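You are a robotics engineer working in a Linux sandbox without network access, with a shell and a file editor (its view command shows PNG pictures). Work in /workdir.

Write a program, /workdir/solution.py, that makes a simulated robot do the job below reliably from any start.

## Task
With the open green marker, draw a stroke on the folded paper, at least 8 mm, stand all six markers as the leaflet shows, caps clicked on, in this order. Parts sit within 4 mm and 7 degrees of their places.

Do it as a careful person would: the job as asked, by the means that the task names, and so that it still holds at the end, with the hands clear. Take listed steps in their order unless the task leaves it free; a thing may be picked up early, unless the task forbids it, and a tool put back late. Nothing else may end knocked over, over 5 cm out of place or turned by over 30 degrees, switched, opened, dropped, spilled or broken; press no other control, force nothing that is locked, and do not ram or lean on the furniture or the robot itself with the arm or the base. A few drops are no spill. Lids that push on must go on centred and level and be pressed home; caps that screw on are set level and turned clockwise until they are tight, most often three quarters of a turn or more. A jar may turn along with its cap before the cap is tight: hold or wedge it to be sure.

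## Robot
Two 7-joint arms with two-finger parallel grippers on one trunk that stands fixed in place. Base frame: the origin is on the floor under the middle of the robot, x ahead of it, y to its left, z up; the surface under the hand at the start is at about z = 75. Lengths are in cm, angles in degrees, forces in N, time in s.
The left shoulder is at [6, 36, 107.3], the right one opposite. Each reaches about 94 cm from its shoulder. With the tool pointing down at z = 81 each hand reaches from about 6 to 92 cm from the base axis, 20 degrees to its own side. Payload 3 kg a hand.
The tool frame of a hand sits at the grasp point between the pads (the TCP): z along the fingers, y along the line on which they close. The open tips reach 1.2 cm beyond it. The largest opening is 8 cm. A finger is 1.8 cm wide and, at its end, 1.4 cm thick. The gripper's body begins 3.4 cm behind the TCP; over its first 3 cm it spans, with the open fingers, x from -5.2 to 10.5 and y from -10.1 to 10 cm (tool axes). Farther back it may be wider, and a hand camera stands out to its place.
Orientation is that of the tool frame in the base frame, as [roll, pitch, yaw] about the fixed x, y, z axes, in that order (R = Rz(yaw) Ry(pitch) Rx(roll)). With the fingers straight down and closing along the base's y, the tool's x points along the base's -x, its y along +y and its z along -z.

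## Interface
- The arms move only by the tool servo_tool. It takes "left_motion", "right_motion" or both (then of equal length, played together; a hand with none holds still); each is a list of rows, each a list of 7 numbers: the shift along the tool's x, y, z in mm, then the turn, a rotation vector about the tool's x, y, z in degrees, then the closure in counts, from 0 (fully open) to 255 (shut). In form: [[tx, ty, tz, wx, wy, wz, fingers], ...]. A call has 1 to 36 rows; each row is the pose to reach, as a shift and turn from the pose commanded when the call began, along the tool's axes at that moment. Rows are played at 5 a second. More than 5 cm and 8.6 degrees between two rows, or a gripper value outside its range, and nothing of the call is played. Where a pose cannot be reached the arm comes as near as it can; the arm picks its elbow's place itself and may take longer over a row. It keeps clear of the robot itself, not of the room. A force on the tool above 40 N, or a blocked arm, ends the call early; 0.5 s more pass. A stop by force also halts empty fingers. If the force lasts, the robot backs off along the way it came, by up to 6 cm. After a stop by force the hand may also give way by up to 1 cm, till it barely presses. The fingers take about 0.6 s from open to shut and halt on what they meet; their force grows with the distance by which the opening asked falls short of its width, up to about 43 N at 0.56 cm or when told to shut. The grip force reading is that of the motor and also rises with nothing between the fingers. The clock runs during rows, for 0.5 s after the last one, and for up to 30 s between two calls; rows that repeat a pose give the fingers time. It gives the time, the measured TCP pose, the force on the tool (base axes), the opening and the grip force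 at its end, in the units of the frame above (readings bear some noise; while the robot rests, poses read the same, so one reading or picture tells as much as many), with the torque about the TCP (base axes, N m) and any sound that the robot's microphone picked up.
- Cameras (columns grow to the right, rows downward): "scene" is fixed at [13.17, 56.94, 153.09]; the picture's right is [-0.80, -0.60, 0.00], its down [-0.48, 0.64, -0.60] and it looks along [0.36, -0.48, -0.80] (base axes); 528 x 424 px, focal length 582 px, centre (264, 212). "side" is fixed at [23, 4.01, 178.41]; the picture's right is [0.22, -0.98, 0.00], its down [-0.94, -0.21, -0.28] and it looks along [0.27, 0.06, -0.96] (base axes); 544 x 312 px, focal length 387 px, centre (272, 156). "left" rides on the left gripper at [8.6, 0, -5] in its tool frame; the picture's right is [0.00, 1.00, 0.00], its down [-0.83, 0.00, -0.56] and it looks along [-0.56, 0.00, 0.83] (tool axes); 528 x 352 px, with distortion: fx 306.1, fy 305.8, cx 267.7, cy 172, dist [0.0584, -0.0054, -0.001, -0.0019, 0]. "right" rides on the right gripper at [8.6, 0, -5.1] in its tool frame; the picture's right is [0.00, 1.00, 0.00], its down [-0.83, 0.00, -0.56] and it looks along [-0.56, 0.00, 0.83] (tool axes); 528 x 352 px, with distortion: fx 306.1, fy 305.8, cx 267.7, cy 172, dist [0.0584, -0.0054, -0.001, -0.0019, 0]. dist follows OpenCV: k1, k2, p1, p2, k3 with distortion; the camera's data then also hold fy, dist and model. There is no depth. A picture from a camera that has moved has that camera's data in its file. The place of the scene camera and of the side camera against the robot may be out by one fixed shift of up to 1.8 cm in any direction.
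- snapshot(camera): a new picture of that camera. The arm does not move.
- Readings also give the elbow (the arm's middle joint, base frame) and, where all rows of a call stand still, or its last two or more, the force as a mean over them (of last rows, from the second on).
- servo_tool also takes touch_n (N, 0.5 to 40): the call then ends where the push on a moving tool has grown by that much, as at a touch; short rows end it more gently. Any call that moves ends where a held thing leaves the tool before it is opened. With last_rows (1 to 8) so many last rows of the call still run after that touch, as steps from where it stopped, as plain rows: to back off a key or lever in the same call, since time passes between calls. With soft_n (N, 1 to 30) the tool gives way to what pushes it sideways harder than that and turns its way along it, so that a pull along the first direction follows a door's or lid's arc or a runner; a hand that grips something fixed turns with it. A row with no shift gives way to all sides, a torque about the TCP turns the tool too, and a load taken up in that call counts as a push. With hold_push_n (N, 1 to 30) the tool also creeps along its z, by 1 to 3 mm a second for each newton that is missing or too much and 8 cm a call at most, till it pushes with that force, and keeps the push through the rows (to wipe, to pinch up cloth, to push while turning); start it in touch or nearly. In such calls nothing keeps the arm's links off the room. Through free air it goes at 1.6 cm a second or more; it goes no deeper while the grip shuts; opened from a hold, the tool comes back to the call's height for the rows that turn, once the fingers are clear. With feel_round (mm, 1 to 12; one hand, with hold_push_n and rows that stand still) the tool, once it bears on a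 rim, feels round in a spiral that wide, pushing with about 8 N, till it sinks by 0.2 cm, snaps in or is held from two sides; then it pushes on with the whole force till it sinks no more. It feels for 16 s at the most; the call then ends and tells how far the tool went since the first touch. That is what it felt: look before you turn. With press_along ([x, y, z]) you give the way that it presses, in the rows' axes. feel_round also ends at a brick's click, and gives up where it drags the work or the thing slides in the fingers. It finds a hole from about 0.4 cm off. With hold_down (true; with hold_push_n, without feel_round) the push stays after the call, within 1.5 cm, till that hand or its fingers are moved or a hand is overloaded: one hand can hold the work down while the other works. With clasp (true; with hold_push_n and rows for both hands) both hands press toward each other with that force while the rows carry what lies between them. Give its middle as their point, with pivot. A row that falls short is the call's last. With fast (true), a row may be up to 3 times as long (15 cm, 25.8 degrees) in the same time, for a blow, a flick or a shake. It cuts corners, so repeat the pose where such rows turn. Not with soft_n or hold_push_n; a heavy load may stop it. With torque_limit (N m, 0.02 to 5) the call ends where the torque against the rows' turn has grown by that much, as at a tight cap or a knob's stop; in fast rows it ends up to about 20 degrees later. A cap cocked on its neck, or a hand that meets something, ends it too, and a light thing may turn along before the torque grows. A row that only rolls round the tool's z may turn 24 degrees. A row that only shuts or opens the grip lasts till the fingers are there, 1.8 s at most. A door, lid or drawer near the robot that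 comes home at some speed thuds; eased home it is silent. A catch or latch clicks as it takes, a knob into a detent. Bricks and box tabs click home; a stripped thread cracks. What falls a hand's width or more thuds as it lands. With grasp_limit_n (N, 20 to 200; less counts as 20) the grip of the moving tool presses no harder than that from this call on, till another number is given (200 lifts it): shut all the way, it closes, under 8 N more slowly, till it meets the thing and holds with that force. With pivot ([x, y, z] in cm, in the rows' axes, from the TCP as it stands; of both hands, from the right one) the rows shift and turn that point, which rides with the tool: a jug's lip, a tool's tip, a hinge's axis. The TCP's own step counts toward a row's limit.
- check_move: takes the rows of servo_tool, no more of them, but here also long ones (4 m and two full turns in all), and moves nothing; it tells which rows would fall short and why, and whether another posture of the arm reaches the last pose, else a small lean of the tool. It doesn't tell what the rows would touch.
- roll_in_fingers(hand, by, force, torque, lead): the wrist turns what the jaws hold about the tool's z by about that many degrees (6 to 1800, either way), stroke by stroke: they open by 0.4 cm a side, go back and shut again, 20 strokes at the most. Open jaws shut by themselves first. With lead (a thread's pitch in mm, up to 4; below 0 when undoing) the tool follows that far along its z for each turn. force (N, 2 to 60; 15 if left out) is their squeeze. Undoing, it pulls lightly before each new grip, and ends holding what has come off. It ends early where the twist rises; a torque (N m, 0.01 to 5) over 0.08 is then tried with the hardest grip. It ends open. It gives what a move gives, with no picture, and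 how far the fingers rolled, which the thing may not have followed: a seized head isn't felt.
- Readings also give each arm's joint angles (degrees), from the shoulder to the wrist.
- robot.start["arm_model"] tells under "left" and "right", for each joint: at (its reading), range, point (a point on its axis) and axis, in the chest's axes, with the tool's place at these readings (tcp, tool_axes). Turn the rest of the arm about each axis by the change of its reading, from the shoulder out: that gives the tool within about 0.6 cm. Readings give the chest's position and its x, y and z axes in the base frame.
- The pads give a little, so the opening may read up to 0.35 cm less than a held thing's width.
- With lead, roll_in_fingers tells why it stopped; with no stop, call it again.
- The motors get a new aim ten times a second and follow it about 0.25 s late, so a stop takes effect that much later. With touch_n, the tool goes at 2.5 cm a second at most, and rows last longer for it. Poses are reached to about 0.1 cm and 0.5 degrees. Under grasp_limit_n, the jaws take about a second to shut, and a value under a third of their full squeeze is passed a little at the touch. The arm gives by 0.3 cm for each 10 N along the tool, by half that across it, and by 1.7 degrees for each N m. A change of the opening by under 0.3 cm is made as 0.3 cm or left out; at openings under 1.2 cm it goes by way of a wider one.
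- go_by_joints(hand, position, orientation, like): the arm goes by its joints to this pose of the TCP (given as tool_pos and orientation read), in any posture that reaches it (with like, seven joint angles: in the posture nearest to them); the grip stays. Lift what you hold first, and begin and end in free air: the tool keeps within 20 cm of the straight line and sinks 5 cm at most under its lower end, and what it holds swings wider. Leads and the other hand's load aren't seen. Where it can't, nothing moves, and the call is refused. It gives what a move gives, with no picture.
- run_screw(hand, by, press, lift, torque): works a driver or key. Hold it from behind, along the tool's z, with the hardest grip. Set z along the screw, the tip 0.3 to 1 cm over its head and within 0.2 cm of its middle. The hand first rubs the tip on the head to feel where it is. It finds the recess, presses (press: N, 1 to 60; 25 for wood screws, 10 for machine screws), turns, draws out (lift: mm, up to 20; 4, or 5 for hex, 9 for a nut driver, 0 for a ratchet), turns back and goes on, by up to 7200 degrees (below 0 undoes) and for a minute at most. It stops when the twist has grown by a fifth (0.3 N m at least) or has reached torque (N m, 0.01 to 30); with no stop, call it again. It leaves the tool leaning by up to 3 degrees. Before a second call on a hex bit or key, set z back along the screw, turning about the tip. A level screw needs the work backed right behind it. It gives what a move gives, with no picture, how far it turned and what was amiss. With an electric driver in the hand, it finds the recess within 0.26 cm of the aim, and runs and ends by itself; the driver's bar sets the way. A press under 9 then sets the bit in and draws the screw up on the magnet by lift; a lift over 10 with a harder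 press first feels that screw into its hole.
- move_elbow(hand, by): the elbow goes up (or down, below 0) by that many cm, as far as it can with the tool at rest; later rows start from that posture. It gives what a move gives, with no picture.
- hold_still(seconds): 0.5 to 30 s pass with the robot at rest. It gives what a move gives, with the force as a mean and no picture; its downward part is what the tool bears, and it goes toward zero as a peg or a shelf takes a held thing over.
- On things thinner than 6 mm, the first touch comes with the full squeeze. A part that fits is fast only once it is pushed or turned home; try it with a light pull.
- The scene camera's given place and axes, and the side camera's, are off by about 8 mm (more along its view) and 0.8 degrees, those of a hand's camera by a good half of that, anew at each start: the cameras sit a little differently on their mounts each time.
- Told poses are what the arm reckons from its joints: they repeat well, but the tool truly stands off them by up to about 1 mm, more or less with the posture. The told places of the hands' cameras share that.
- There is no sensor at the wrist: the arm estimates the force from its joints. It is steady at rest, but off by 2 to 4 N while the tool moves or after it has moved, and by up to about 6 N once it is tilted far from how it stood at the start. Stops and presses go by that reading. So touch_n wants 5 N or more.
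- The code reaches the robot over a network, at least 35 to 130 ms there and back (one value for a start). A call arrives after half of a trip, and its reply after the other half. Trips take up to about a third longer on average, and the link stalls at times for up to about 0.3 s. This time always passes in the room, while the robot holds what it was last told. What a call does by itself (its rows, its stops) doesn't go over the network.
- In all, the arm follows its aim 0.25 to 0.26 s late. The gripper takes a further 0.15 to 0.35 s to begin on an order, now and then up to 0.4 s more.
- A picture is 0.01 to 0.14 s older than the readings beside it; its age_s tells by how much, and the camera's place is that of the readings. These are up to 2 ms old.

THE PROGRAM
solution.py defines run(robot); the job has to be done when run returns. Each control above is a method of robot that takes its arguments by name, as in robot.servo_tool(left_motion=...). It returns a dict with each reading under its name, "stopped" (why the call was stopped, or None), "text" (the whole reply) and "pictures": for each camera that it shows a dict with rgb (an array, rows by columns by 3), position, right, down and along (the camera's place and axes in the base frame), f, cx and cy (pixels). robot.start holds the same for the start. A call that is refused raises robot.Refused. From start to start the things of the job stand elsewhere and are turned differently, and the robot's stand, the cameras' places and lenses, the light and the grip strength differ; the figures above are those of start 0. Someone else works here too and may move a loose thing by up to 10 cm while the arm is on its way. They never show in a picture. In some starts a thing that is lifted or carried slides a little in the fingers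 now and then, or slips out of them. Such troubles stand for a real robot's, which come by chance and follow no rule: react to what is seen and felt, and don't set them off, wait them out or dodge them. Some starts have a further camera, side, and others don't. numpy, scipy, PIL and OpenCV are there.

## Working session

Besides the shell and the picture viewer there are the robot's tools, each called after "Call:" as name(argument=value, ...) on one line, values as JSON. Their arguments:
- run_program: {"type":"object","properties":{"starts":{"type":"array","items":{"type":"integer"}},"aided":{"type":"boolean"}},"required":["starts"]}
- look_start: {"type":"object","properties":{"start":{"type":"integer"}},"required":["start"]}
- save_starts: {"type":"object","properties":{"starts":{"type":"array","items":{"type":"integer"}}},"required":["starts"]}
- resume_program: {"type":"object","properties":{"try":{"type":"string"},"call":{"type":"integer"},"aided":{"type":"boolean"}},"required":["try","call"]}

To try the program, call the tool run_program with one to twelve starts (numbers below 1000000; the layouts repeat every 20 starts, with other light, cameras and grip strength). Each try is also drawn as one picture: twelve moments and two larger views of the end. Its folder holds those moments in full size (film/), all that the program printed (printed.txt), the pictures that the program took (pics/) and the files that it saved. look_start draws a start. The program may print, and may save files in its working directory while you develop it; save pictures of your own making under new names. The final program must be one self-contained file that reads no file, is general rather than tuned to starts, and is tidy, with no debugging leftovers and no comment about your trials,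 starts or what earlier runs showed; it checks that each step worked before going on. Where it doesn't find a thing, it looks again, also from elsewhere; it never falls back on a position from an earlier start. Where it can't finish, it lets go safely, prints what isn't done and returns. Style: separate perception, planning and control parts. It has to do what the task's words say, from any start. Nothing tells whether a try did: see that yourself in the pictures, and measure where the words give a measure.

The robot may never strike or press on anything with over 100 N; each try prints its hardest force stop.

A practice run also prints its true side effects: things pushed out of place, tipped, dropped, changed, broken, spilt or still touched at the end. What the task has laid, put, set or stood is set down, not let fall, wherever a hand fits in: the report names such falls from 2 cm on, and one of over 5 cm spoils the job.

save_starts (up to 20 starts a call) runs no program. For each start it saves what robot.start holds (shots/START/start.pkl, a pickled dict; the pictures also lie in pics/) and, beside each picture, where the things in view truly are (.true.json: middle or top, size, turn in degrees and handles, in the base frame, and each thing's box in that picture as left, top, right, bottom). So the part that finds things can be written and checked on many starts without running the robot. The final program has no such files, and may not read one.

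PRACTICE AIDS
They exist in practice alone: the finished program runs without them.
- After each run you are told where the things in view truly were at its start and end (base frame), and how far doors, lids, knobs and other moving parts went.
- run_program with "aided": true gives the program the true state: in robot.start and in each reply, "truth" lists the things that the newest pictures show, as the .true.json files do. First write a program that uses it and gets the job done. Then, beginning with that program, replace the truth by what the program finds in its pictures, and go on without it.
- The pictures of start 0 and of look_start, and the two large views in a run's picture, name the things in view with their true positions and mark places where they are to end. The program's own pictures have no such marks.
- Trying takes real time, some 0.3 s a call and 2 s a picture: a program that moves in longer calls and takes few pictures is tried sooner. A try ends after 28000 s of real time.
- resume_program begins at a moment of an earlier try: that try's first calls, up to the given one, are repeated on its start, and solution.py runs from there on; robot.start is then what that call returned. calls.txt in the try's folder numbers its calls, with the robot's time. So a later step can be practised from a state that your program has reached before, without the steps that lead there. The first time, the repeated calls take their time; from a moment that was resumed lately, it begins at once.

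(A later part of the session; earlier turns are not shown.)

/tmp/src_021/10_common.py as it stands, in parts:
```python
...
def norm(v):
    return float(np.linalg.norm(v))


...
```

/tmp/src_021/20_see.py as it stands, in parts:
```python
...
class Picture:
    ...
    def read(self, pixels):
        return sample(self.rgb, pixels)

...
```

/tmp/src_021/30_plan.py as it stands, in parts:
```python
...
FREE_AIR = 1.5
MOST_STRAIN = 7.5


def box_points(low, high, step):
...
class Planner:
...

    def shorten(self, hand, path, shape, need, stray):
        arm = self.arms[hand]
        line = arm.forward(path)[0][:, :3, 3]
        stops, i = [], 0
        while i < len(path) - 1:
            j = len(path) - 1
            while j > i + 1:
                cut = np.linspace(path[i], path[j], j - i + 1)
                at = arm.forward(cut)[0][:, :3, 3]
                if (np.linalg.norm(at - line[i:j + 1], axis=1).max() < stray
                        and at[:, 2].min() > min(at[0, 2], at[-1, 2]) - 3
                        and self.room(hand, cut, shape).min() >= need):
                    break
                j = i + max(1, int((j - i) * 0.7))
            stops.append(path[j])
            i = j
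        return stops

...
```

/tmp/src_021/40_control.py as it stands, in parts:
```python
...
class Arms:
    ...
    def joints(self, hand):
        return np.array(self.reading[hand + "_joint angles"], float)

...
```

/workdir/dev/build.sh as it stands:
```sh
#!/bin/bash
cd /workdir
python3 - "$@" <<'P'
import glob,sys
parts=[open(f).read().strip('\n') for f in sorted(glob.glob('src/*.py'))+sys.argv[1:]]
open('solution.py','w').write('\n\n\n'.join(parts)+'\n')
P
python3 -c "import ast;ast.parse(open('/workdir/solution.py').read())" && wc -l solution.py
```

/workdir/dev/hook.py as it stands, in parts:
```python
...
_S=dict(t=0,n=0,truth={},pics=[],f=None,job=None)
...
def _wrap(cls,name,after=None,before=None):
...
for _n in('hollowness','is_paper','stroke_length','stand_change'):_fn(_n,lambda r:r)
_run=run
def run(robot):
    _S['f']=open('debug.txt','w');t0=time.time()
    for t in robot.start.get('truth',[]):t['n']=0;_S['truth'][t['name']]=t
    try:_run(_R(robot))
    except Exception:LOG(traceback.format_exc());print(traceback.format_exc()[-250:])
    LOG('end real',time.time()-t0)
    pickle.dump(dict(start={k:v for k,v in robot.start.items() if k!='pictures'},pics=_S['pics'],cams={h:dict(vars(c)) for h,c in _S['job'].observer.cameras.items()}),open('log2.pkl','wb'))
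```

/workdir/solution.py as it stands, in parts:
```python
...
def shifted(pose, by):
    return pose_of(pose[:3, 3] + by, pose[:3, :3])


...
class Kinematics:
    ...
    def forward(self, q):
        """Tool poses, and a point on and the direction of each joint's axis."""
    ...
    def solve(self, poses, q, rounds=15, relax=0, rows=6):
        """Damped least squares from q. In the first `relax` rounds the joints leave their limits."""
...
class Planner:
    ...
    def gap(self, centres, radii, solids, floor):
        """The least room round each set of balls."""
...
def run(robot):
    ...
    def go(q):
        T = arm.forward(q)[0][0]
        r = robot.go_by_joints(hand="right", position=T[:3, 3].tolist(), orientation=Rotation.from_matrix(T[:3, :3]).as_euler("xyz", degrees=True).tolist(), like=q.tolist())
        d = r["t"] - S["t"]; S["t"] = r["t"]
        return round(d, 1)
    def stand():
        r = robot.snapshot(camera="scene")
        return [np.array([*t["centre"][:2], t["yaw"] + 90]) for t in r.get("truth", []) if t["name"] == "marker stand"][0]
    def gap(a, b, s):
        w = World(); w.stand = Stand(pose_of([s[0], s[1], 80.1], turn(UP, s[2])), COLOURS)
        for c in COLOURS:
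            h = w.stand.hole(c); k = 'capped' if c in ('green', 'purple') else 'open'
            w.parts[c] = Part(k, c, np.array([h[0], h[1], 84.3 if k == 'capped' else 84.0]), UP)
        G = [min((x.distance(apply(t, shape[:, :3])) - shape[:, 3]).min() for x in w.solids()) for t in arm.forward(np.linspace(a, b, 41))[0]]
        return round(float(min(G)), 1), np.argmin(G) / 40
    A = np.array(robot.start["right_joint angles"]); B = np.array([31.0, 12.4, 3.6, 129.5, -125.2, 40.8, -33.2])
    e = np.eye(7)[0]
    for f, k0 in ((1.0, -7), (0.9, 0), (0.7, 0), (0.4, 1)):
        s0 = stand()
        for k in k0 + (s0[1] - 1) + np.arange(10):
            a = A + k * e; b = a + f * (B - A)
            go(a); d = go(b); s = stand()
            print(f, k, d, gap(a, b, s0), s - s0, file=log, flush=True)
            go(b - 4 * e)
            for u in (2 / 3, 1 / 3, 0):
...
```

```bash
cd /workdir && cat runs/030_start105/probe.txt
```

```text
1.0 -7.0 5.8 (4.4, np.float64(0.75)) [0. 0. 0.]
1.0 -6.0 5.1 (4.3, np.float64(0.75)) [0. 0. 0.]
1.0 -5.0 5.1 (4.1, np.float64(0.725)) [0. 0. 0.]
1.0 -4.0 5.1 (4.0, np.float64(0.7)) [0.  0.1 0. ]
1.0 -3.0 5.1 (3.9, np.float64(0.225)) [0.  0.1 0. ]
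1.0 -2.0 5.1 (3.5, np.float64(0.225)) [-0.5  1.6 -2. ]
0.9 1.6 4.5 (2.9, np.float64(0.225)) [0. 0. 0.]
0.9 2.6 4.6 (2.8, np.float64(0.2)) [0. 0. 0.]
0.9 3.6 4.4 (2.8, np.float64(0.15)) [0. 0. 0.]
0.9 4.6 4.4 (2.5, np.float64(0.125)) [0. 0. 0.]
0.9 5.6 4.4 (2.2, np.float64(0.1)) [0. 0. 0.]
0.9 6.6 4.5 (1.9, np.float64(0.1)) [0. 0. 0.]
0.9 7.6 4.5 (1.5, np.float64(0.075)) [0. 0. 0.]
0.9 8.6 4.5 (1.3, np.float64(0.075)) [0. 0. 0.]
0.9 9.6 4.5 (1.0, np.float64(0.05)) [0. 0. 0.]
0.9 10.6 4.4 (0.8, np.float64(0.025)) [0. 0. 0.]
0.7 1.6 3.4 (2.9, np.float64(0.275)) [0. 0. 0.]
0.7 2.6 3.3 (2.8, np.float64(0.25)) [0. 0. 0.]
0.7 3.6 3.3 (2.7, np.float64(0.2)) [0. 0. 0.]
0.7 4.6 3.3 (2.6, np.float64(0.15)) [0. 0. 0.]
0.7 5.6 3.3 (2.2, np.float64(0.15)) [0. 0. 0.]
0.7 6.6 3.4 (1.9, np.float64(0.125)) [0. 0. 0.]
0.7 7.6 3.3 (1.6, np.float64(0.1)) [0. 0. 0.]
0.7 8.6 3.3 (1.3, np.float64(0.075)) [0. 0. 0.]
0.7 9.6 3.4 (1.0, np.float64(0.075)) [0. 0. 0.]
0.7 10.6 3.3 (0.7, np.float64(0.05)) [0. 0. 0.]
0.4 2.6 2.0 (2.8, np.float64(0.45)) [0. 0. 0.]
0.4 3.6 2.1 (2.7, np.float64(0.35)) [0. 0. 0.]
0.4 4.6 2.1 (2.5, np.float64(0.275)) [0. 0. 0.]
0.4 5.6 2.0 (2.2, np.float64(0.25)) [0. 0. 0.]
0.4 6.6 2.0 (1.9, np.float64(0.2)) [0. 0. 0.]
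0.4 7.6 2.1 (1.6, np.float64(0.175)) [0. 0. 0.]
0.4 8.6 2.1 (1.3, np.float64(0.15)) [0. 0. 0.]
0.4 9.6 2.0 (1.0, np.float64(0.125)) [0. 0. 0.]
0.4 10.6 2.0 (0.7, np.float64(0.075)) [0. 0. 0.]
0.4 11.6 2.0 (0.4, np.float64(0.05)) [0. 0. 0.]
```

```bash
cd /workdir && python3 - <<'E'
s=open('solution.py').read()
s=s[:s.index("    e = np.eye(7)[0]")]+'''    TA, TB = arm.forward([A, B])[0]
    for u, v in ((0.1, 1), (0.3, 1), (0.5, 1), (0, .92), (0, .94), (0, .96), (0, .98), (0.1, 1.1), (0.2, 1.2), (0, 1.05), (0, 1.1), (1, 0), (0, 1)):
        s0 = stand()
        by = np.array([s0[0] - 68, s0[1] - 1 - 1.5, 0])
        a0, b0 = arm.solve(shifted(TA, by), A)[0][0], arm.solve(shifted(TB, by), B)[0][0]
        a, b = a0 + u * (b0 - a0), a0 + v * (b0 - a0)
        go(a0); go((a + a0) / 2); go(a); d = go(b); s = stand()
        print(u, v, d, (b - a).round().astype(int), gap(a, b, s0)[0], (s - s0).round(1))
        for w in (2 / 3, 1 / 3, 0):
            go(a0 + w * (b - a0))
'''
open('solution.py','w').write(s)
E
```

```text
(no output)
```

Call:
resume_program(try="021_start105", call=531, aided=true)

```text
start 105: the program ran to its end; ended at 997 s after 118 calls; force stops 2, the hardest at 75 N; side effects: tm orange cap is still touched; picture: runs/031_start105/film.png
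truly, at the start (base frame, cm): open green marker middle [52.4, 22.0, 77.5], turned -90.0 degrees; folded paper middle [52.0, 1.1, 76.0], its own corners [[45.7, 4.7, 75.9], [45.7, -2.4, 76.1], [58.1, -2.7, 76.1], [58.1, 5.0, 75.9]], 40% lying open; open black marker middle [52.4, 27.5, 77.5], turned -90.0 degrees; open blue marker middle [52.4, -31.0, 77.5], turned -90.0 degrees; open red marker middle [52.4, -25.5, 77.5], turned -90.0 degrees; open orange marker middle [52.4, 33.0, 77.5], turned -90.0 degrees; capped purple marker middle [52.7, -20.0, 77.5], turned -90.0 degrees; loose black cap middle [67.3, -18.2, 76.7], turned 1.0 degrees; loose blue cap middle [67.0, 30.5, 77.6], turned -90.0 degrees; loose red cap middle [71.2, 24.1, 76.7], turned -72.0 degrees; loose green cap middle [67.0, -25.5, 77.6], turned -90.0 degrees; loose orange cap middle [62.3, -29.1, 76.7], turned 40.0 degrees; marker stand middle [68.0, 1.0, 78.0], turned -90.0 degrees; trying board middle [59.0, 1.0, 76.3], turned -90.0 degrees; small whiteboard middle [78.5, 55.0, 75.4], turned -87.0 degrees
truly, at the end (base frame, cm): open green marker middle [64.5, 8.9, 84.0], turned -95.0 degrees; folded paper middle [52.0, 1.1, 76.0], its own corners [[45.7, 4.7, 75.9], [45.7, -2.4, 76.1], [58.1, -2.7, 76.1], [58.0, 5.0, 75.9]], 40% lying open; open black marker middle [65.6, 22.4, 84.0], turned -95.0 degrees; open blue marker middle [65.2, 17.9, 84.0], turned -95.0 degrees; open red marker middle [64.8, 13.4, 84.0], turned -95.0 degrees; open orange marker middle [64.1, 4.4, 84.0], turned -96.0 degrees; capped purple marker middle [63.7, -0.1, 84.3], turned -96.0 degrees; loose black cap middle [67.3, -18.2, 76.7], turned 1.0 degrees; loose blue cap middle [67.0, 30.5, 77.6], turned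 -90.0 degrees; loose red cap middle [70.8, 31.0, 76.7], turned 95.0 degrees; loose green cap middle [64.5, 8.9, 89.9], turned -65.0 degrees; loose orange cap middle [58.5, -20.7, 79.1], turned 44.0 degrees; trying board middle [59.0, 1.0, 76.3], turned -90.0 degrees; marker stand middle [64.0, 11.2, 78.0], turned -95.0 degrees
0.1 1 4.9 [   5  -17   18    5 -124   15  -74] 3.5 [0. 0. 0.]
0.3 1 4.0 [  4 -13  14   4 -96  12 -58] 4.0 [0. 0. 0.]
0.5 1 2.9 [  3 -10  10   3 -69   8 -41] 4.0 [0. 0. 0.]
0 0.92 4.7 [   5  -18   19    6 -127   15  -76] 3.5 [0. 0. 0.]
0 0.94 4.7 [   5  -18   19    6 -130   15  -78] 3.5 [0. 0. 0.]
0 0.96 4.8 [   5  -18   20    6 -132   16  -79] 3.6 [0. 0. 0.]
0 0.98 4.9 [   5  -19   20    6 -135   16  -81] 3.5 [0.  0.1 0. ]
0.1 1.1 5.6 [   5  -19   20    6 -138   17  -83] 3.5 [-0.9  3.5 -2. ]
0.2 1.2 3.3 [   4  -17   22    3 -132   19  -90] 3.4 [-0.2  0.4 -1. ]
0 1.05 5.4 [   4  -18   24    3 -138   20  -95] 3.4 [ -2.8   7.1 -10. ]
0 1.1 3.4 [   0  -13   29   -4 -133   27 -114] 2.3 [0.  0.2 0. ]
1 0 5.0 [  0  12 -27   3 121 -25 104] 2.4 [-0.1 -1.3  8. ]
0 1 5.0 [   1  -13   26   -3 -122   25 -102] 2.9 [0.  0.2 0. ]
```

```bash
cd /workdir && for f in runs/0{13,18,19,20,21}_*/debug.txt; do n=$(grep -c REFUSED $f); if [ $n -gt 0 ]; then echo "$f: $(grep REFUSED $f | awk '{printf "%s ", $1}')"; fi; done; grep -h "SETBACK" runs/0{13,18,19,20,21}_*/debug.txt | sed 's/^[ 0-9.p]*//' | sed -E 's/(black|blue|red|green|orange|purple)/X/' | sort | uniq -c | sort -rn | head -20; grep -c go_by_joints runs/013_*/calls.txt | head -4; wc -l runs/013_*/calls.txt | head -4
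```

```text
runs/013_start1255/debug.txt: 196 
runs/018_start33/debug.txt: 144 146 148 149 152 154 155 157 225 227 
runs/019_start63/debug.txt: 706 708 710 712 713 714 716 718 743 745 747 749 750 751 753 755 1308 1310 1312 1314 1315 1316 1318 1319 1329 1331 1332 1333 1336 1338 1339 1341 1361 1363 1364 1365 1368 1370 1371 1373 1394 1396 1398 1400 1401 1402 1404 1406 1413 1415 1416 1418 1421 1423 1424 1426 1439 1441 1443 1445 1446 1447 1449 1450 1460 1462 1463 1465 1467 1468 1469 1470 
runs/019_start75/debug.txt: 156 158 160 162 
     53 SETBACK bring fault
     25 SETBACK take the X marker is no longer where it was
     17 SETBACK find the X cap was not found
     16 SETBACK draw the paper is no longer where it was
     10 SETBACK make_room the right hand met something on its way
      9 SETBACK make_room there is no room to grip the X cap
      8 SETBACK inspect the left hand met something on its way
      7 SETBACK stand_marker the X marker did not go into its place
      7 SETBACK inspect the right hand met something on its way
      7 SETBACK draw there is no room to draw with the marker held like this
      6 SETBACK draw fault
      5 SETBACK take there is no way to the X marker
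      5 SETBACK take the X cap is no longer where it was
      4 SETBACK take there is no way to the X cap
      4 SETBACK find_stand the stand was not found
      3 SETBACK make_room the left hand met something on its way
      3 SETBACK lay_down fault
      3 SETBACK bring there is no way to the stand
      2 SETBACK swing_to the arm was stopped on its way
      2 SETBACK check_hold the X marker slipped out of the fingers
runs/013_start1019/calls.txt:161
runs/013_start1132/calls.txt:163
runs/013_start120/calls.txt:175
runs/013_start1255/calls.txt:201
   657 runs/013_start1019/calls.txt
   676 runs/013_start1132/calls.txt
   693 runs/013_start120/calls.txt
   727 runs/013_start1255/calls.txt
```

```bash
cd /workdir && cat src/32_grasp.py
```

```text
# ---- Grasps, and the ways to put a part where it belongs ----

RELEASE_OPENING = 2.9
HOVER = 0.9
STROKE_LENGTH = 2.2
PEN_LIFT = 4.5


@dataclass(frozen=True, eq=False)
class Grasp:
    """The tool's pose, the part in the tool frame, and the opening with which the fingers come."""
    pose: np.ndarray
    held: Part
    opening: float
    cost: float

    @property
    def before(self):
        """From where the fingers come: from behind to a standing marker, else from above."""
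        if self.held.kind != "cap" and self.held.moved(self.pose).upright:
            return self.pose @ pose_of([0, 0, -4.5])
        return shifted(self.pose, 4.2 * UP)


@dataclass(frozen=True, eq=False)
class Delivery:
    """Tool poses from which a part's place is looked at, over it, and with the part in it."""
    before: np.ndarray
    over: np.ndarray
    seated: np.ndarray
    cost: float


@dataclass(frozen=True, eq=False)
class Stroke:
    """The pen points along `way` and down by `slope`, and is pulled back. It steps `aside` to uncover the stroke."""
    middle: np.ndarray
    way: np.ndarray
    slope: float
    aside: float

    def pose(self, held, height):
        """The tool pose with the held pen's tip at that height over the beginning of the stroke."""
        axis = turn(np.cross(UP, self.way), self.slope) @ self.way
        tip = self.middle + self.way * STROKE_LENGTH / 2 + height * UP
        goal = replace(held, centre=tip - axis * held.length / 2, axis=axis)
        return tool_placing(held, goal, tool_rotation(heading(self.way) + 180))

    def lookout(self, held):
        """The tool pose from which the hand's camera sees the stroke."""
        pose = self.pose(held, PEN_LIFT)
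        eye, ray = apply(pose, CAMERA_PLACE), pose[:3, :3] @ [-0.33, 0, 1]
        seen = eye + ray * (self.middle[2] - eye[2]) / ray[2]
        return shifted(pose, self.middle - seen + self.aside * np.cross(UP, self.way))


def gripped_width(held):
    skew = abs(held.axis[1])
    across = np.sqrt(max(0, 1 - skew ** 2))
    return held.length * skew + 2 * RADIUS * across if skew > 0.7 else (2 * RADIUS + FINGER_WIDTH * skew) / across


def between_pads(held):
    """Shutting the fingers brings a part to their middle and squares it to the pads."""
    keep = [0, 1, 0] if abs(held.axis[1]) > 0.7 else [1, 0, 1]
    return replace(held, centre=held.centre * [1, 0, 1], axis=unit(held.axis * keep))


def is_deliverable(held):
    """A part can be put in place if its top points to the camera's side or to the palm."""
    return held.axis @ unit([1, 0, -1]) > 0.4


def tool_placing(held, goal, rotation):
    """The tool pose, turned as little as can be from a rotation, that puts a held part at a goal."""
    rotation = swing(rotation @ held.axis, goal.axis) @ rotation
    return pose_of(goal.centre - rotation @ held.centre, rotation)


def grips(part):
    """Points to grip and tool rotations, each with a cost. A cap gripped askew turns square to the pads."""
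    if part.upright and part.kind == "cap":
        return [(part.centre + UP * (part.length / 2 - 1.1), tool_rotation(yaw, tilt), abs(tilt) / 30)
                for tilt in (0, 40, -40) for yaw in range(0, 360, 30)]
    if part.upright:
        return [(part.at(8.7), swing(UP, part.axis) @ tool_rotation(180 + yaw, tilt), abs(yaw) / 60 + abs(tilt + 80) / 20)
                for tilt in (-80, -65, -50) for yaw in range(-120, 121, 30)]
    yaw = heading(part.axis)
    slope = swing(level(yaw), part.axis)
    places = (1.8, 2.5, 1.1) if part.kind == "cap" else (7.5, 6.6, 8.4, 10.0, 5.0, 3.0)
    found = [(part.at(place), slope @ tool_rotation(yaw + about, tilt), 0.7 * rank + abs(tilt - 5) / 15)
             for rank, place in enumerate(places) for about in (180, 0) for tilt in (5, 0, 13, 22, -12, 35, -25)]
    if part.kind == "cap":
        found += [(part.centre, tool_rotation(yaw + about + skew, tilt), 1 + abs(skew) / 10 + abs(tilt) / 20)
                  for about in (90, -90) for skew in (0, 12, -12) for tilt in (0, 15, -15, 30, -30)]
        found += [(part.centre, tool_rotation(yaw + about + skew, tilt), abs(skew) / 14 + abs(tilt - 5) / 15)
                  for about in (180, 0) for skew in (15, -15, 32, -32) for tilt in (5, 22, -12, 35, -25)]
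    return found


def over_floor(point, rotation, floor):
    """The tool pose at a point, or so much higher that the finger tips just clear the floor."""
    tips = FINGER_REACH * abs(rotation[2, 2]) + FINGER_WIDTH / 2 * abs(rotation[2, 0])
    return pose_of(point + UP * max(0, floor + 0.25 + tips - point[2]), rotation)


def pushes(part):
    """Points of a part and level pushes on them, each with the part as it then comes to rest."""
    along = level(heading(part.axis))
    across, half = np.cross(UP, along), 0 if part.upright else part.length / 2 - RADIUS
    for sense, length in itertools.product((-1, 1), (3, 6)):
        for aside in (0, -0.6, 0.6):
            by = sense * length * along
            yield part.centre - sense * half * along + aside * across, by, part.moved(pose_of(by))
        by = sense * length * across
        yield part.centre, by, part.moved(pose_of(by))
        for end in (-along, along) if half > 4 else ():
            pivot = part.centre - 3 * end
            yield part.centre + 4 * end, by, part.moved(pose_of(pivot, swing(end, 7 * end + by)) @ pose_of(-pivot))


def seat_of(part, world):
    """The part where it belongs, and how deep it goes in there."""
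    if part.kind != "cap":
        foot = world.stand.hole(part.colour) - HOLE_DEPTH * UP
        return replace(part, centre=foot + UP * part.length / 2, axis=UP), HOLE_DEPTH
    marker = world.parts[part.colour + " marker"]
    return replace(part, centre=marker.at(CAP_SEAT + part.length / 2), axis=marker.axis), marker.length - CAP_SEAT


class Handling:
    """Chooses how parts are gripped, brought to their places and laid down."""

    def __init__(self, planner):
        self.planner = planner
        self.world = planner.world
        self.failed = []
        self.barred = []

    def hands_for(self, point):
        """Both hands: the nearer first, unless it has more often found no way there."""
        return sorted(HANDS, key=lambda hand: (sum(hand == by and norm(point - at) < 4 for by, at in self.barred),
                                               hand != nearer_hand(point)))

    def floor_under(self, part):
        """The height of what a part rests on: the table, the board, or the paper."""
        world = self.world
        if part.lowest < world.floor - BOARD_THICKNESS / 2:
            return world.floor - BOARD_THICKNESS
        return world.floor + PAPER_THICKNESS * (world.paper is not None and world.paper.distance(part.centre) < 2.5)

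    def gap_near(self, part, poses, opening, touching=True):
        """The least room round the hand where it comes down to a part, which itself may be touched."""
        floor = self.floor_under(part)
        board = Solid(shifted(self.world.board, -UP * BOARD_THICKNESS), np.array([*BOARD_HALF, BOARD_THICKNESS]))
        return self.planner.hand_gap(poses, hand_balls(opening), [part.name] * touching, floor - 0.3,
                                     [board] * bool(floor < self.world.floor)).min()

    def grasps(self, part):
        """The grasps that touch nothing else, the cheapest first. None is tried again that failed twice."""
        floor, found = self.floor_under(part), []
        for point, rotation, cost in grips(part):
            pose = over_floor(point, rotation, floor)
            held = part.moved(inverse(pose))
            if self.gap_near(part, pose, gripped_width(held)) < 0.1:
                continue
            failures = sum(norm((pose - other)[:3, 3]) < 1.3 and pose[:3, 1] @ other[:3, 1] > 0.98 for other in self.failed)
            if failures > 1:
                continue
            cost += 4 * failures
            for play, least in ((1.7, 0.45), (1.1, 0.25), (0.7, 0.15)):
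                opening = gripped_width(held) + play
                gap = self.gap_near(part, pose, opening)
                if gap > least:
                    found.append(Grasp(pose, between_pads(held), opening, cost + (1.7 - play) + max(0, 0.5 - gap)))
                    break
        return sorted(found, key=lambda grasp: grasp.cost)

    def reachable(self, hand, grasps):
        """Those of the grasps that an arm can come down to, the cheapest first."""
        found = []
        for grasp in grasps:
            way = self.planner.approach(hand, [grasp.pose], hand_balls(grasp.opening))
            if way and way[0] < MOST_STRAIN - 1:
                found.append(replace(grasp, cost=grasp.cost + 0.3 * way[0]))
                if len(found) >= 8:
                    break
        return sorted(found, key=lambda grasp: grasp.cost)

    def delivery(self, hand, held):
        goal, depth = seat_of(held, self.world)
        empty, loaded = hand_balls(RELEASE_OPENING), hand_balls(2 * RADIUS, held)
        best = None
        for back in (9, 5) if held.kind == "cap" else (14, 10, 6):
            for yaw in range(0, 360, 30) if held.axis[2] < -0.8 else (0, 6, -6, 12, -12, 20, -20, 30, -30, 42, -42):
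                seated = tool_placing(held, goal, tool_rotation(self.world.stand.yaw + 180 + yaw))
                over = shifted(seated, (depth + HOVER) * goal.axis)
                before, away = over @ pose_of([0, 0, -back]), seated @ pose_of([0, 0, -5])
                gap = self.planner.hand_gap([over, seated, away], empty, [held.colour + " marker"]).min()
                way = gap > 0.25 and self.planner.approach(hand, [before, over, seated, away], loaded)
                if way:
                    cost = way[0] + abs(yaw) / 40 * (held.axis[2] >= -0.8) + 3 * max(0, 0.8 - gap)
                    if best is None or cost < best.cost:
                        best = Delivery(before, over, seated, cost)
            if best and best.cost < 5:
                break
        return best

    def is_place_free(self, part):
        """Whether a part could be brought to its place if it lay well in the fingers."""
        held = replace(part, centre=np.zeros(3), axis=np.array([1.0, 0.0, 0.0]))
        return any(self.delivery(hand, held) for hand in HANDS)

    def stroke(self, hand, held):
        """A stroke on the paper that leaves room round the hand and the pen, or None."""
        paper, planner = self.world.paper.pose, self.planner
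        yaw = heading(paper[:3, 0] * np.sign(paper[0, 0]))
        empty, loaded = hand_balls(2 * RADIUS), hand_balls(2 * RADIUS, held)
        for about, along, slope, aside in itertools.product((0, 30, -30, 60, -60, 90, -90, 180), (0, -2, -3.8, 3.8),
                                                            (27, 23, 19, 32), (4.5, -4.5)):
            stroke = Stroke(paper[:3, 3] + along * level(yaw), level(yaw + about), slope, aside)
            start = stroke.pose(held, 0.0)
            path = [*np.linspace(stroke.lookout(held), stroke.pose(held, PEN_LIFT), 4),
                    start, shifted(start, -STROKE_LENGTH * stroke.way)]
            if (planner.hand_gap(path, empty).min() > 0.6 and planner.hand_gap(path, loaded, floor=0).min() > 0.8
                    and planner.approach(hand, [path[0], path[-1]], loaded)):
                return stroke
        return None

    def direct(self, part):
        """A hand and a grasp with which a part can go straight to its place, or None."""
        grasps = [grasp for grasp in self.grasps(part) if is_deliverable(grasp.held)]
        for hand in self.hands_for(part.centre):
            options = []
            for grasp in self.reachable(hand, grasps)[:5]:
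                delivery = self.delivery(hand, grasp.held)
                if delivery:
                    options.append((grasp.cost + 0.4 * delivery.cost, grasp))
                    if delivery.cost < 4:
                        break
            if options:
                return hand, min(options, key=lambda option: option[0])[1]
        return None

    def free_spots(self, near, without=()):
        """Places on the board with room round them, the nearest first."""
        world = self.world
        spots = apply(world.board, [[x, y, 0] for x in np.arange(-11, 11.1, 2) for y in np.arange(-32, 32.1, 2)])
        room = np.min([solid.distance(spots + UP) for solid in world.solids(without)], axis=0)
        if world.paper is not None:
            room = np.minimum(room, world.paper.distance(spots) + 2)
        cost = np.linalg.norm(spots - near, axis=1) + 5 * np.maximum(0, 6.5 - room)
        chosen = []
        for spot in spots[np.argsort(cost)][room[np.argsort(cost)] > 3]:
            if all(norm(spot - other) > 3.5 for other in chosen):
                chosen.append(spot)
        return chosen

    def lay_downs(self, hand, held, near):
        """Tool poses that set a held part on the board, each with the part as it then rests."""
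        shape = hand_balls(gripped_width(held) + 1.3)
        for spot in self.free_spots(near, [held.name])[:12]:
            for yaw in (0, 45, -45, 90, -90, 135, -135, 180):
                if abs(held.axis[2]) > 0.9:
                    rest = replace(held, centre=spot + UP * held.length / 2, axis=-np.sign(held.axis[2]) * UP)
                else:
                    rest = replace(held, centre=spot + UP * RADIUS, axis=level(yaw))
                pose = tool_placing(held, rest, tool_rotation(yaw - heading(tool_rotation(0) @ held.axis)))
                drop = max(0.1, self.world.floor + 0.25 - (apply(pose, shape[:, :3])[:, 2] - shape[:, 3]).min())
                pose = shifted(pose, drop * UP)
                clear = min(solid.distance(rest.spine).min() for solid in self.world.solids([held.name])) > 2.5
                if (drop < 1.3 and clear and self.planner.hand_gap(pose, shape, [held.name], 0)[0] > 0.6
                        and self.planner.approach(hand, [pose], shape)):
                    yield pose, rest

    def better_place(self, hand, held, near):
        """Where to set a held part down so that it can then go straight to its place, or None."""
        tries = itertools.islice(self.lay_downs(hand, held, near), 12)
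        return next(((pose, rest) for pose, rest in tries if self.direct(rest)), None)

    def indirect(self, part):
        """A hand and a grasp with which a part can be moved to a better place, or None."""
        grasps = [grasp for grasp in self.grasps(part) if grasp.held.axis[2] < 0.9]
        for hand in self.hands_for(part.centre):
            for grasp in self.reachable(hand, grasps)[:4]:
                if self.better_place(hand, grasp.held, part.centre):
                    return hand, grasp
        return None

    def shove(self, part):
        """A hand, a pose for its shut fingers, a push from there that gives a part more room, and its new place."""
        floor, solids = self.floor_under(part), self.world.solids([part.name])

        def room(rest):
            gaps = np.min([solid.distance(rest.spine) for solid in solids] + [self.world.inland(rest.spine)], axis=0)
            return np.minimum(gaps, 8).mean() + min(gaps.min(), 2)
        for point, by, rest in sorted(pushes(part), key=lambda push: -room(push[2])):
            if room(rest) < room(part) - 0.3:
                break
            for tilt, yaw, back in itertools.product((0, 22, -22), (0, 180, 90, -90, 40, -40), (2.1, 2.7, 3.4)):
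                start = over_floor(np.array([*point[:2], floor]) - back * unit(by),
                                   tool_rotation(self.world.stand.yaw + yaw, tilt), floor)
                way = by + (back - 1.9) * unit(by)
                path = [shifted(start, share * way) for share in np.linspace(0, 1, 8)]
                if self.gap_near(part, start, 0, touching=False) > 0.2 and self.gap_near(part, path, 0) > 0.2:
                    for hand in self.hands_for(part.centre):
                        if self.planner.approach(hand, [start, path[-1]], hand_balls(0)):
                            return hand, start, way, rest
        return None
```

```bash
cd /workdir && cat dev/ed.py && python3 - <<'E'
import re
p='src/30_plan.py';s=open(p).read()
s=s.replace("MOST_STRAIN = 7.5\n","MOST_STRAIN = 7.5\nLONGEST_SWING = 55.0\n")
s=s.replace('''    def shorten(self, hand, path, shape, need, stray):
        arm''','''    def shorten(self, hand, path, shape, need, stray):
        """Stops along straight cuts through a path; the arm keeps to such a cut only in short swings."""
        arm''')
s=s.replace("            stops.append(path[j])\n","            stops.extend(np.linspace(path[i], path[j], 2 + int(norm(path[j] - path[i]) / LONGEST_SWING))[1:])\n")
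open(p,'w').write(s)
p='dev/hook.py';s=open(p).read()
s=s.replace("_run=run\n",'''def _sw0(s,h,pose,q):_S['q0']=s.joints(h);_S['c0']=time.process_time()
def _sw1(s,r,h,pose,q):
    _S['g'].write('%d %s %d %.1f %s %s %s\\n'%(_S['n'],h,r,_S['t'],' '.join('%.1f'%v for v in _S['q0']),' '.join('%.1f'%v for v in q),' '.join('%.1f'%v for v in s.joints(h))));_S['g'].flush()
_wrap(Arms,'swing_to',_sw1,_sw0)
_run=run
''').replace("_S['f']=open('debug.txt','w');","_S['f']=open('debug.txt','w');_S['g']=open('swings.txt','w');")
open(p,'w').write(s)
E
diff /tmp/src_021/30_plan.py src/30_plan.py; dev/build.sh dev/hook.py; df -h /workdir | tail -1
```

```text
def sub(f,a,b):
    s=open('/workdir/src/'+f).read();assert s.count(a)>=1,(f,a);open('/workdir/src/'+f,'w').write(s.replace(a,b))
def between(f,a,b,new):
    s=open('/workdir/src/'+f).read();i=s.index(a);j=s.index(b,i) if b else len(s);open('/workdir/src/'+f,'w').write(s[:i]+new+s[j:])
6a7
> LONGEST_SWING = 55.0
208a210
>         """Stops along straight cuts through a path; the arm keeps to such a cut only in short swings."""
222c224
<             stops.append(path[j])
---
>             stops.extend(np.linspace(path[i], path[j], 2 + int(norm(path[j] - path[i]) / LONGEST_SWING))[1:])
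2393 solution.py
/dev/vda        252G  1.9G   80G   3% /
```

Call:
run_program(starts=[105,135,143,156])

```text
start 105: the program ran to its end; ended at 1394 s after 986 calls; force stops 0; side effects: none; picture: runs/032_start105/film.png
truly, at the start (base frame, cm): open green marker middle [52.4, 22.0, 77.5], turned -90.0 degrees; folded paper middle [52.0, 1.1, 76.0], its own corners [[45.7, 4.7, 75.9], [45.7, -2.4, 76.1], [58.1, -2.7, 76.1], [58.1, 5.0, 75.9]], 40% lying open; open black marker middle [52.4, 27.5, 77.5], turned -90.0 degrees; open blue marker middle [52.4, -31.0, 77.5], turned -90.0 degrees; open red marker middle [52.4, -25.5, 77.5], turned -90.0 degrees; open orange marker middle [52.4, 33.0, 77.5], turned -90.0 degrees; capped purple marker middle [52.7, -20.0, 77.5], turned -90.0 degrees; loose black cap middle [67.3, -18.2, 76.7], turned 1.0 degrees; loose blue cap middle [67.0, 30.5, 77.6], turned -90.0 degrees; loose red cap middle [71.2, 24.1, 76.7], turned -72.0 degrees; loose green cap middle [67.0, -25.5, 77.6], turned -90.0 degrees; loose orange cap middle [62.3, -29.1, 76.7], turned 40.0 degrees; marker stand middle [68.0, 1.0, 78.0], turned -90.0 degrees; trying board middle [59.0, 1.0, 76.3], turned -90.0 degrees; small whiteboard middle [78.5, 55.0, 75.4], turned -87.0 degrees
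truly, at the end (base frame, cm): open green marker middle [68.6, -1.3, 84.0], turned -90.0 degrees; folded paper middle [52.0, 1.1, 76.0], its own corners [[45.7, 4.7, 75.9], [45.7, -2.4, 76.1], [58.1, -2.7, 76.1], [58.1, 5.0, 75.9]], 39% lying open; open black marker middle [68.6, 12.3, 84.0], turned -90.0 degrees; open blue marker middle [68.6, 7.8, 84.0], turned -90.0 degrees; open red marker middle [68.6, 3.3, 84.0], turned -89.0 degrees; open orange marker middle [68.6, -5.7, 84.0], turned -90.0 degrees; capped purple marker middle [68.7, -10.2, 84.3], turned -91.0 degrees; loose black cap middle [68.6, 12.3, 89.9], turned 164.0 degrees; loose blue cap middle [68.6, 7.8, 89.9], turned -120.0 degrees; loose red cap middle [68.6, 3.3, 89.9], turned 163.0 degrees; loose green cap middle [68.6, -1.3, 89.9], turned -61.0 degrees; loose orange cap middle [68.6, -5.7, 89.9], turned -166.0 degrees
truly, parts that move: plus key slides from 0 (shut) to 2 (open) mm: -0 at the start, -0 to -0 on the way, -0 at the end; minus key slides from 0 (shut) to 2 (open) mm: -0 at the start, -0 to -0 on the way, -0 at the end
Setback: there is no room to grip the blue cap
Setback: there is no room to grip the blue cap
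Setback: there is no room to grip the blue cap
Setback: there is no room to grip the blue cap
The stroke is drawn and all six markers stand capped.

start 135: the program ran to its end; ended at 1346 s after 909 calls; force stops 0; side effects: none; picture: runs/032_start135/film.png
truly, at the start (base frame, cm): open green marker middle [37.4, 17.0, 77.5], turned -90.0 degrees; folded paper middle [37.0, -3.9, 76.0], its own corners [[30.7, -0.3, 75.9], [30.7, -7.4, 76.1], [43.1, -7.7, 76.1], [43.1, 0.0, 75.9]], 40% lying open; open black marker middle [37.4, 22.5, 77.5], turned -90.0 degrees; open blue marker middle [37.4, -36.0, 77.5], turned -90.0 degrees; open red marker middle [37.4, -30.5, 77.5], turned -90.0 degrees; open orange marker middle [37.4, 28.0, 77.5], turned -90.0 degrees; capped purple marker middle [37.7, -25.0, 77.5], turned -90.0 degrees; loose black cap middle [49.2, -23.8, 76.7], turned 35.0 degrees; loose blue cap middle [51.3, 20.5, 76.7], turned -45.0 degrees; loose red cap middle [54.4, 16.6, 76.7], turned 54.0 degrees; loose green cap middle [52.9, -28.3, 76.7], turned 21.0 degrees; loose orange cap middle [54.4, -37.0, 76.7], turned -42.0 degrees; marker stand leaflet middle [77.0, 5.9, 88.3], turned -81.0 degrees; marker stand middle [53.0, -4.0, 78.0], turned -90.0 degrees; board eraser middle [83.0, 43.0, 76.5], turned -82.0 degrees; trying board middle [44.0, -4.0, 76.3], turned -90.0 degrees
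truly, at the end (base frame, cm): open green marker middle [53.6, -6.2, 84.0], turned -99.0 degrees; folded paper middle [37.0, -3.9, 76.0], its own corners [[30.7, -0.3, 75.9], [30.7, -7.4, 76.1], [43.1, -7.7, 76.1], [43.1, 0.0, 75.9]], 40% lying open; open black marker middle [53.6, 7.2, 84.0], turned -90.0 degrees; open blue marker middle [53.6, 2.7, 84.0], turned -90.0 degrees; open red marker middle [53.7, -1.8, 84.0], turned -91.0 degrees; open orange marker middle [53.7, -10.8, 84.0], turned -90.0 degrees; capped purple marker middle [53.6, -15.3, 84.3], turned -96.0 degrees; loose black cap middle [53.6, 7.2, 89.9], turned -166.0 degrees; loose blue cap middle [53.6, 2.7, 89.9], turned -169.0 degrees; loose red cap middle [53.7, -1.8, 89.9], turned 167.0 degrees; loose green cap middle [53.6, -6.2, 89.9], turned -161.0 degrees; loose orange cap middle [53.7, -10.8, 89.9], turned 159.0 degrees; small whiteboard middle [63.5, 50.0, 75.4], turned -87.0 degrees
truly, parts that move: top desk drawer slides from 0 (shut) to 340 (open) mm: 0 at the start, 0 to 0 on the way, 0 at the end
The stroke is drawn and all six markers stand capped.

start 143: the program ran to its end; ended at 1279 s after 894 calls; force stops 0; side effects: none; picture: runs/032_start143/film.png
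truly, at the start (base frame, cm): open green marker middle [47.4, 7.0, 77.5], turned -90.0 degrees; folded paper middle [47.0, -13.9, 76.0], its own corners [[40.7, -10.3, 75.9], [40.7, -17.4, 76.1], [53.1, -17.7, 76.1], [53.1, -10.0, 75.9]], 40% lying open; open black marker middle [47.4, 12.5, 77.5], turned -90.0 degrees; open blue marker middle [47.4, -46.0, 77.5], turned -90.0 degrees; open red marker middle [47.4, -40.5, 77.5], turned -90.0 degrees; open orange marker middle [47.4, 18.0, 77.5], turned -90.0 degrees; capped purple marker middle [47.7, -35.0, 77.5], turned -90.0 degrees; loose black cap middle [58.8, -34.3, 76.7], turned 14.0 degrees; loose blue cap middle [60.0, 12.8, 76.7], turned 33.0 degrees; loose red cap middle [65.9, 7.5, 76.7], turned 87.0 degrees; loose green cap middle [58.6, -43.6, 76.7], turned 20.0 degrees; loose orange cap middle [60.9, -48.5, 76.7], turned 62.0 degrees; trying board middle [54.0, -14.0, 76.3], turned -90.0 degrees; marker stand middle [63.0, -14.0, 78.0], turned -90.0 degrees
truly, at the end (base frame, cm): open green marker middle [63.6, -16.3, 84.0], turned -90.0 degrees; folded paper middle [47.0, -13.9, 76.0], its own corners [[40.6, -10.3, 75.9], [40.7, -17.4, 76.1], [53.1, -17.7, 76.1], [53.0, -10.1, 75.9]], 40% lying open; open black marker middle [63.5, -2.8, 84.0], turned -90.0 degrees; open blue marker middle [63.6, -7.3, 84.0], turned -90.0 degrees; open red marker middle [63.6, -11.8, 84.0], turned -90.0 degrees; open orange marker middle [63.7, -20.8, 84.0], turned -90.0 degrees; capped purple marker middle [63.6, -25.3, 84.3], turned -96.0 degrees; loose black cap middle [63.5, -2.8, 89.9], turned 163.0 degrees; loose blue cap middle [63.6, -7.3, 89.9], turned -164.0 degrees; loose red cap middle [63.6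, -11.8, 89.9], turned -136.0 degrees; loose green cap middle [63.6, -16.3, 89.9], turned 162.0 degrees; loose orange cap middle [63.7, -20.8, 89.9], turned 155.0 degrees
The stroke is drawn and all six markers stand capped.

start 156: the program ran to its end; ended at 1298 s after 880 calls; force stops 0; side effects: none; picture: runs/032_start156/film.png
truly, at the start (base frame, cm): open green marker middle [47.4, 12.0, 77.5], turned -90.0 degrees; folded paper middle [47.0, -8.9, 76.0], its own corners [[40.7, -5.3, 75.9], [40.7, -12.4, 76.1], [53.1, -12.7, 76.1], [53.1, -5.0, 75.9]], 40% lying open; open black marker middle [47.4, 17.5, 77.5], turned -90.0 degrees; open blue marker middle [47.4, -41.0, 77.5], turned -90.0 degrees; open red marker middle [47.4, -35.5, 77.5], turned -90.0 degrees; open orange marker middle [47.4, 23.0, 77.5], turned -90.0 degrees; capped purple marker middle [47.7, -30.0, 77.5], turned -90.0 degrees; loose black cap middle [54.4, -25.6, 76.7], turned -62.0 degrees; loose blue cap middle [64.4, 16.7, 76.7], turned 44.0 degrees; loose red cap middle [61.9, 11.0, 76.7], turned 28.0 degrees; loose green cap middle [60.7, -35.9, 76.7], turned -52.0 degrees; loose orange cap middle [63.3, -44.4, 76.7], turned 58.0 degrees; marker stand middle [63.0, -9.0, 78.0], turned -90.0 degrees; trying board middle [54.0, -9.0, 76.3], turned -90.0 degrees
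truly, at the end (base frame, cm): open green marker middle [63.7, -11.3, 84.0], turned -90.0 degrees; folded paper middle [47.0, -8.9, 76.0], its own corners [[40.7, -5.3, 75.9], [40.7, -12.4, 76.1], [53.1, -12.7, 76.1], [53.1, -5.0, 75.9]], 40% lying open; open black marker middle [63.6, 2.3, 84.0], turned -90.0 degrees; open blue marker middle [63.7, -2.2, 84.0], turned -90.0 degrees; open red marker middle [63.7, -6.8, 84.0], turned -90.0 degrees; open orange marker middle [63.6, -15.7, 84.0], turned -90.0 degrees; capped purple marker middle [63.6, -20.3, 84.3], turned -96.0 degrees; loose black cap middle [63.6, 2.3, 89.9], turned 167.0 degrees; loose blue cap middle [63.7, -2.2, 89.9], turned -166.0 degrees; loose red cap middle [63.7, -6.8, 89.9], turned 170.0 degrees; loose green cap middle [63.7, -11.3, 89.9], turned 160.0 degrees; loose orange cap middle [63.6, -15.7, 89.9], turned -173.0 degrees
truly, parts that move: plus key slides from 0 (shut) to 2 (open) mm: -0 at the start, -0 to -0 on the way, -0 at the end
The stroke is drawn and all six markers stand capped.
```

```bash
cd /workdir && grep -n "blue cap\|SETBACK\|REFUSED" runs/032_start105/debug.txt | cut -c1-200 | head -40; grep -c REFUSED runs/032_*/debug.txt; grep "inspect <blue cap\|take <blue cap" runs/021_start105/debug.txt | cut -c1-220; python3 - <<'E'
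import numpy as np,glob
for f in glob.glob('runs/032_*/swings.txt'):
    R=np.array([[float(v) for v in l.split()[2:]] for l in open(f)])
    ok=R[:,0]>0;e=np.abs(R[:,9:16]-R[:,16:23]).max(1)
    print(f,len(R),(~ok).sum(),np.percentile(e[ok],[50,95,99,100]).round(1),np.linalg.norm(R[:,9:16]-R[:,2:9],axis=1).max().round())
E
ls -la runs/032_start105
```

```text
267: 618  874.1 p102 > find blue cap
273: 640  903.4 p106 inspect <blue cap [67.08 30.58 77.69] [-0.02, -0.004, 1.0]> -> <blue cap [67.01 30.56 77.59] [-0.012, -0.0, 1.0]> 
274: 640  903.4 p106 > make_room <blue cap [67.01 30.56 77.59] [-0.012, -0.0, 1.0]>
275: 640  903.4 p106 SETBACK make_room there is no room to grip the blue cap
277: 640  903.4 p106 > find blue cap
283: 658  929.8 p110 inspect <blue cap [67.04 30.56 77.68] [-0.019, -0.005, 1.0]> -> <blue cap [67.   30.55 77.62] [-0.016, -0.001, 1.0]> 
284: 658  929.8 p110 > make_room <blue cap [67.   30.55 77.62] [-0.016, -0.001, 1.0]>
285: 658  929.8 p110 SETBACK make_room there is no room to grip the blue cap
287: 658  929.8 p110 > find blue cap
293: 676  955.9 p114 inspect <blue cap [67.06 30.6  77.72] [-0.023, -0.008, 1.0]> -> <blue cap [67.04 30.57 77.59] [-0.003, 0.003, 1.0]> 
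294: 676  955.9 p114 > make_room <blue cap [67.04 30.57 77.59] [-0.003, 0.003, 1.0]>
295: 676  955.9 p114 SETBACK make_room there is no room to grip the blue cap
297: 676  955.9 p114 > find blue cap
303: 694  981.7 p118 inspect <blue cap [67.04 30.59 77.68] [-0.023, -0.004, 1.0]> -> <blue cap [67.   30.55 77.59] [-0.015, 0.003, 1.0]> 
304: 694  981.7 p118 > make_room <blue cap [67.   30.55 77.59] [-0.015, 0.003, 1.0]>
305: 694  981.7 p118 SETBACK make_room there is no room to grip the blue cap
403: 899 1279.7 p150 > find blue cap
409: 922 1309.9 p154 inspect <blue cap [67.04 30.6  77.61] [-0.032, -0.017, 0.999]> -> <blue cap [67.06 30.57 77.6 ] [-0.001, -0.007, 1.0]> 
410: 922 1309.9 p154 > take <blue cap [67.06 30.57 77.6 ] [-0.001, -0.007, 1.0]> left G(<blue cap [0.  0.  0.6] [0.001, -0.0, -1.0]> open 3.3 cost 0.0)
411: 926 1315.2 p155 pre blue cap [-0.02  0.03  0.02] 0.97
412: 929 1321.1 p155 gripped <blue cap [-0.03  0.    0.6 ] [0.005, -0.0, -1.0]> 1.65
414: 932 1324.1 p156   own <blue cap [-0.03  0.06  0.56] [0.004, -0.007, -1.0]> 0.06 False
415: 932 1324.1 p156 hold blue cap [-0.03  0.    0.6 ] lean 89.7 side -0.0 w 1.65 
418: 936 1329.4 p157   own <blue cap [-0.03  0.07  0.56] [0.004, -0.008, -1.0]> 0.07 False
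419: 936 1329.4 p157 hold blue cap [-0.03  0.    0.6 ] lean 89.7 side -0.0 w 1.65 
421: 940 1334.5 p158   side <blue cap [0.14 0.   0.54] [-0.04, -0.0, -0.999]>
423: 940 1334.5 p158 hold blue cap [0.06 0.07 0.44] lean 92.3 side -0.4 w 1.65 
429: 946 1343.2 p159   own <blue cap [0.06 0.06 0.44] [-0.04, -0.004, -0.999]> 0.00 False
430: 946 1343.2 p159 hold blue cap [0.06 0.07 0.44] lean 92.3 side -0.4 w 1.65 
runs/032_start105/debug.txt:0
runs/032_start135/debug.txt:0
runs/032_start143/debug.txt:0
runs/032_start156/debug.txt:0
 588  914.4 p130 inspect <blue cap [67.04 30.59 77.61] [-0.029, -0.011, 1.0]> -> <blue cap [67.04 30.57 77.55] [-0.001, -0.006, 1.0]> err [ 0.04  0.07 -0.05] tilt 0.3/0 yaw -103/0.0
 588  914.4 p130 > take <blue cap [67.04 30.57 77.55] [-0.001, -0.006, 1.0]> left G(<blue cap [0.  0.  0.6] [0.001, -0.0, -1.0]> open 3.3 cost 0.0)
runs/032_start135/swings.txt 360 0 [ 1.   4.9  8.7 17.2] 59.0
runs/032_start105/swings.txt 398 0 [0.7 2.5 4.3 5.6] 55.0
runs/032_start143/swings.txt 360 0 [ 0.9  2.9  5.4 22. ] 66.0
runs/032_start156/swings.txt 348 0 [0.8 3.2 4.7 7.3] 56.0
total 92976
drwxr-xr-x   4 agent agent     4096 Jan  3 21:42 .
drwxr-xr-x 100 agent agent     4096 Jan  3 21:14 ..
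-rw-r--r--   1 agent agent    23221 Jan  1  1970 calls.txt
-rw-r--r--   1 agent agent    28638 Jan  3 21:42 debug.txt
drwxr-xr-x   2 agent agent     4096 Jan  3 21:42 film
-rw-r--r--   1 agent agent  1387251 Jan  1  1970 film.png
-rw-r--r--   1 agent agent 93555742 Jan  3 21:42 log2.pkl
drwxr-xr-x   2 agent agent    12288 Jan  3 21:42 pics
-rw-r--r--   1 agent agent      242 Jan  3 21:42 printed.txt
-rw-r--r--   1 agent agent   116940 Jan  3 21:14 solution.py
-rw-r--r--   1 agent agent    49953 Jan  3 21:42 swings.txt
```

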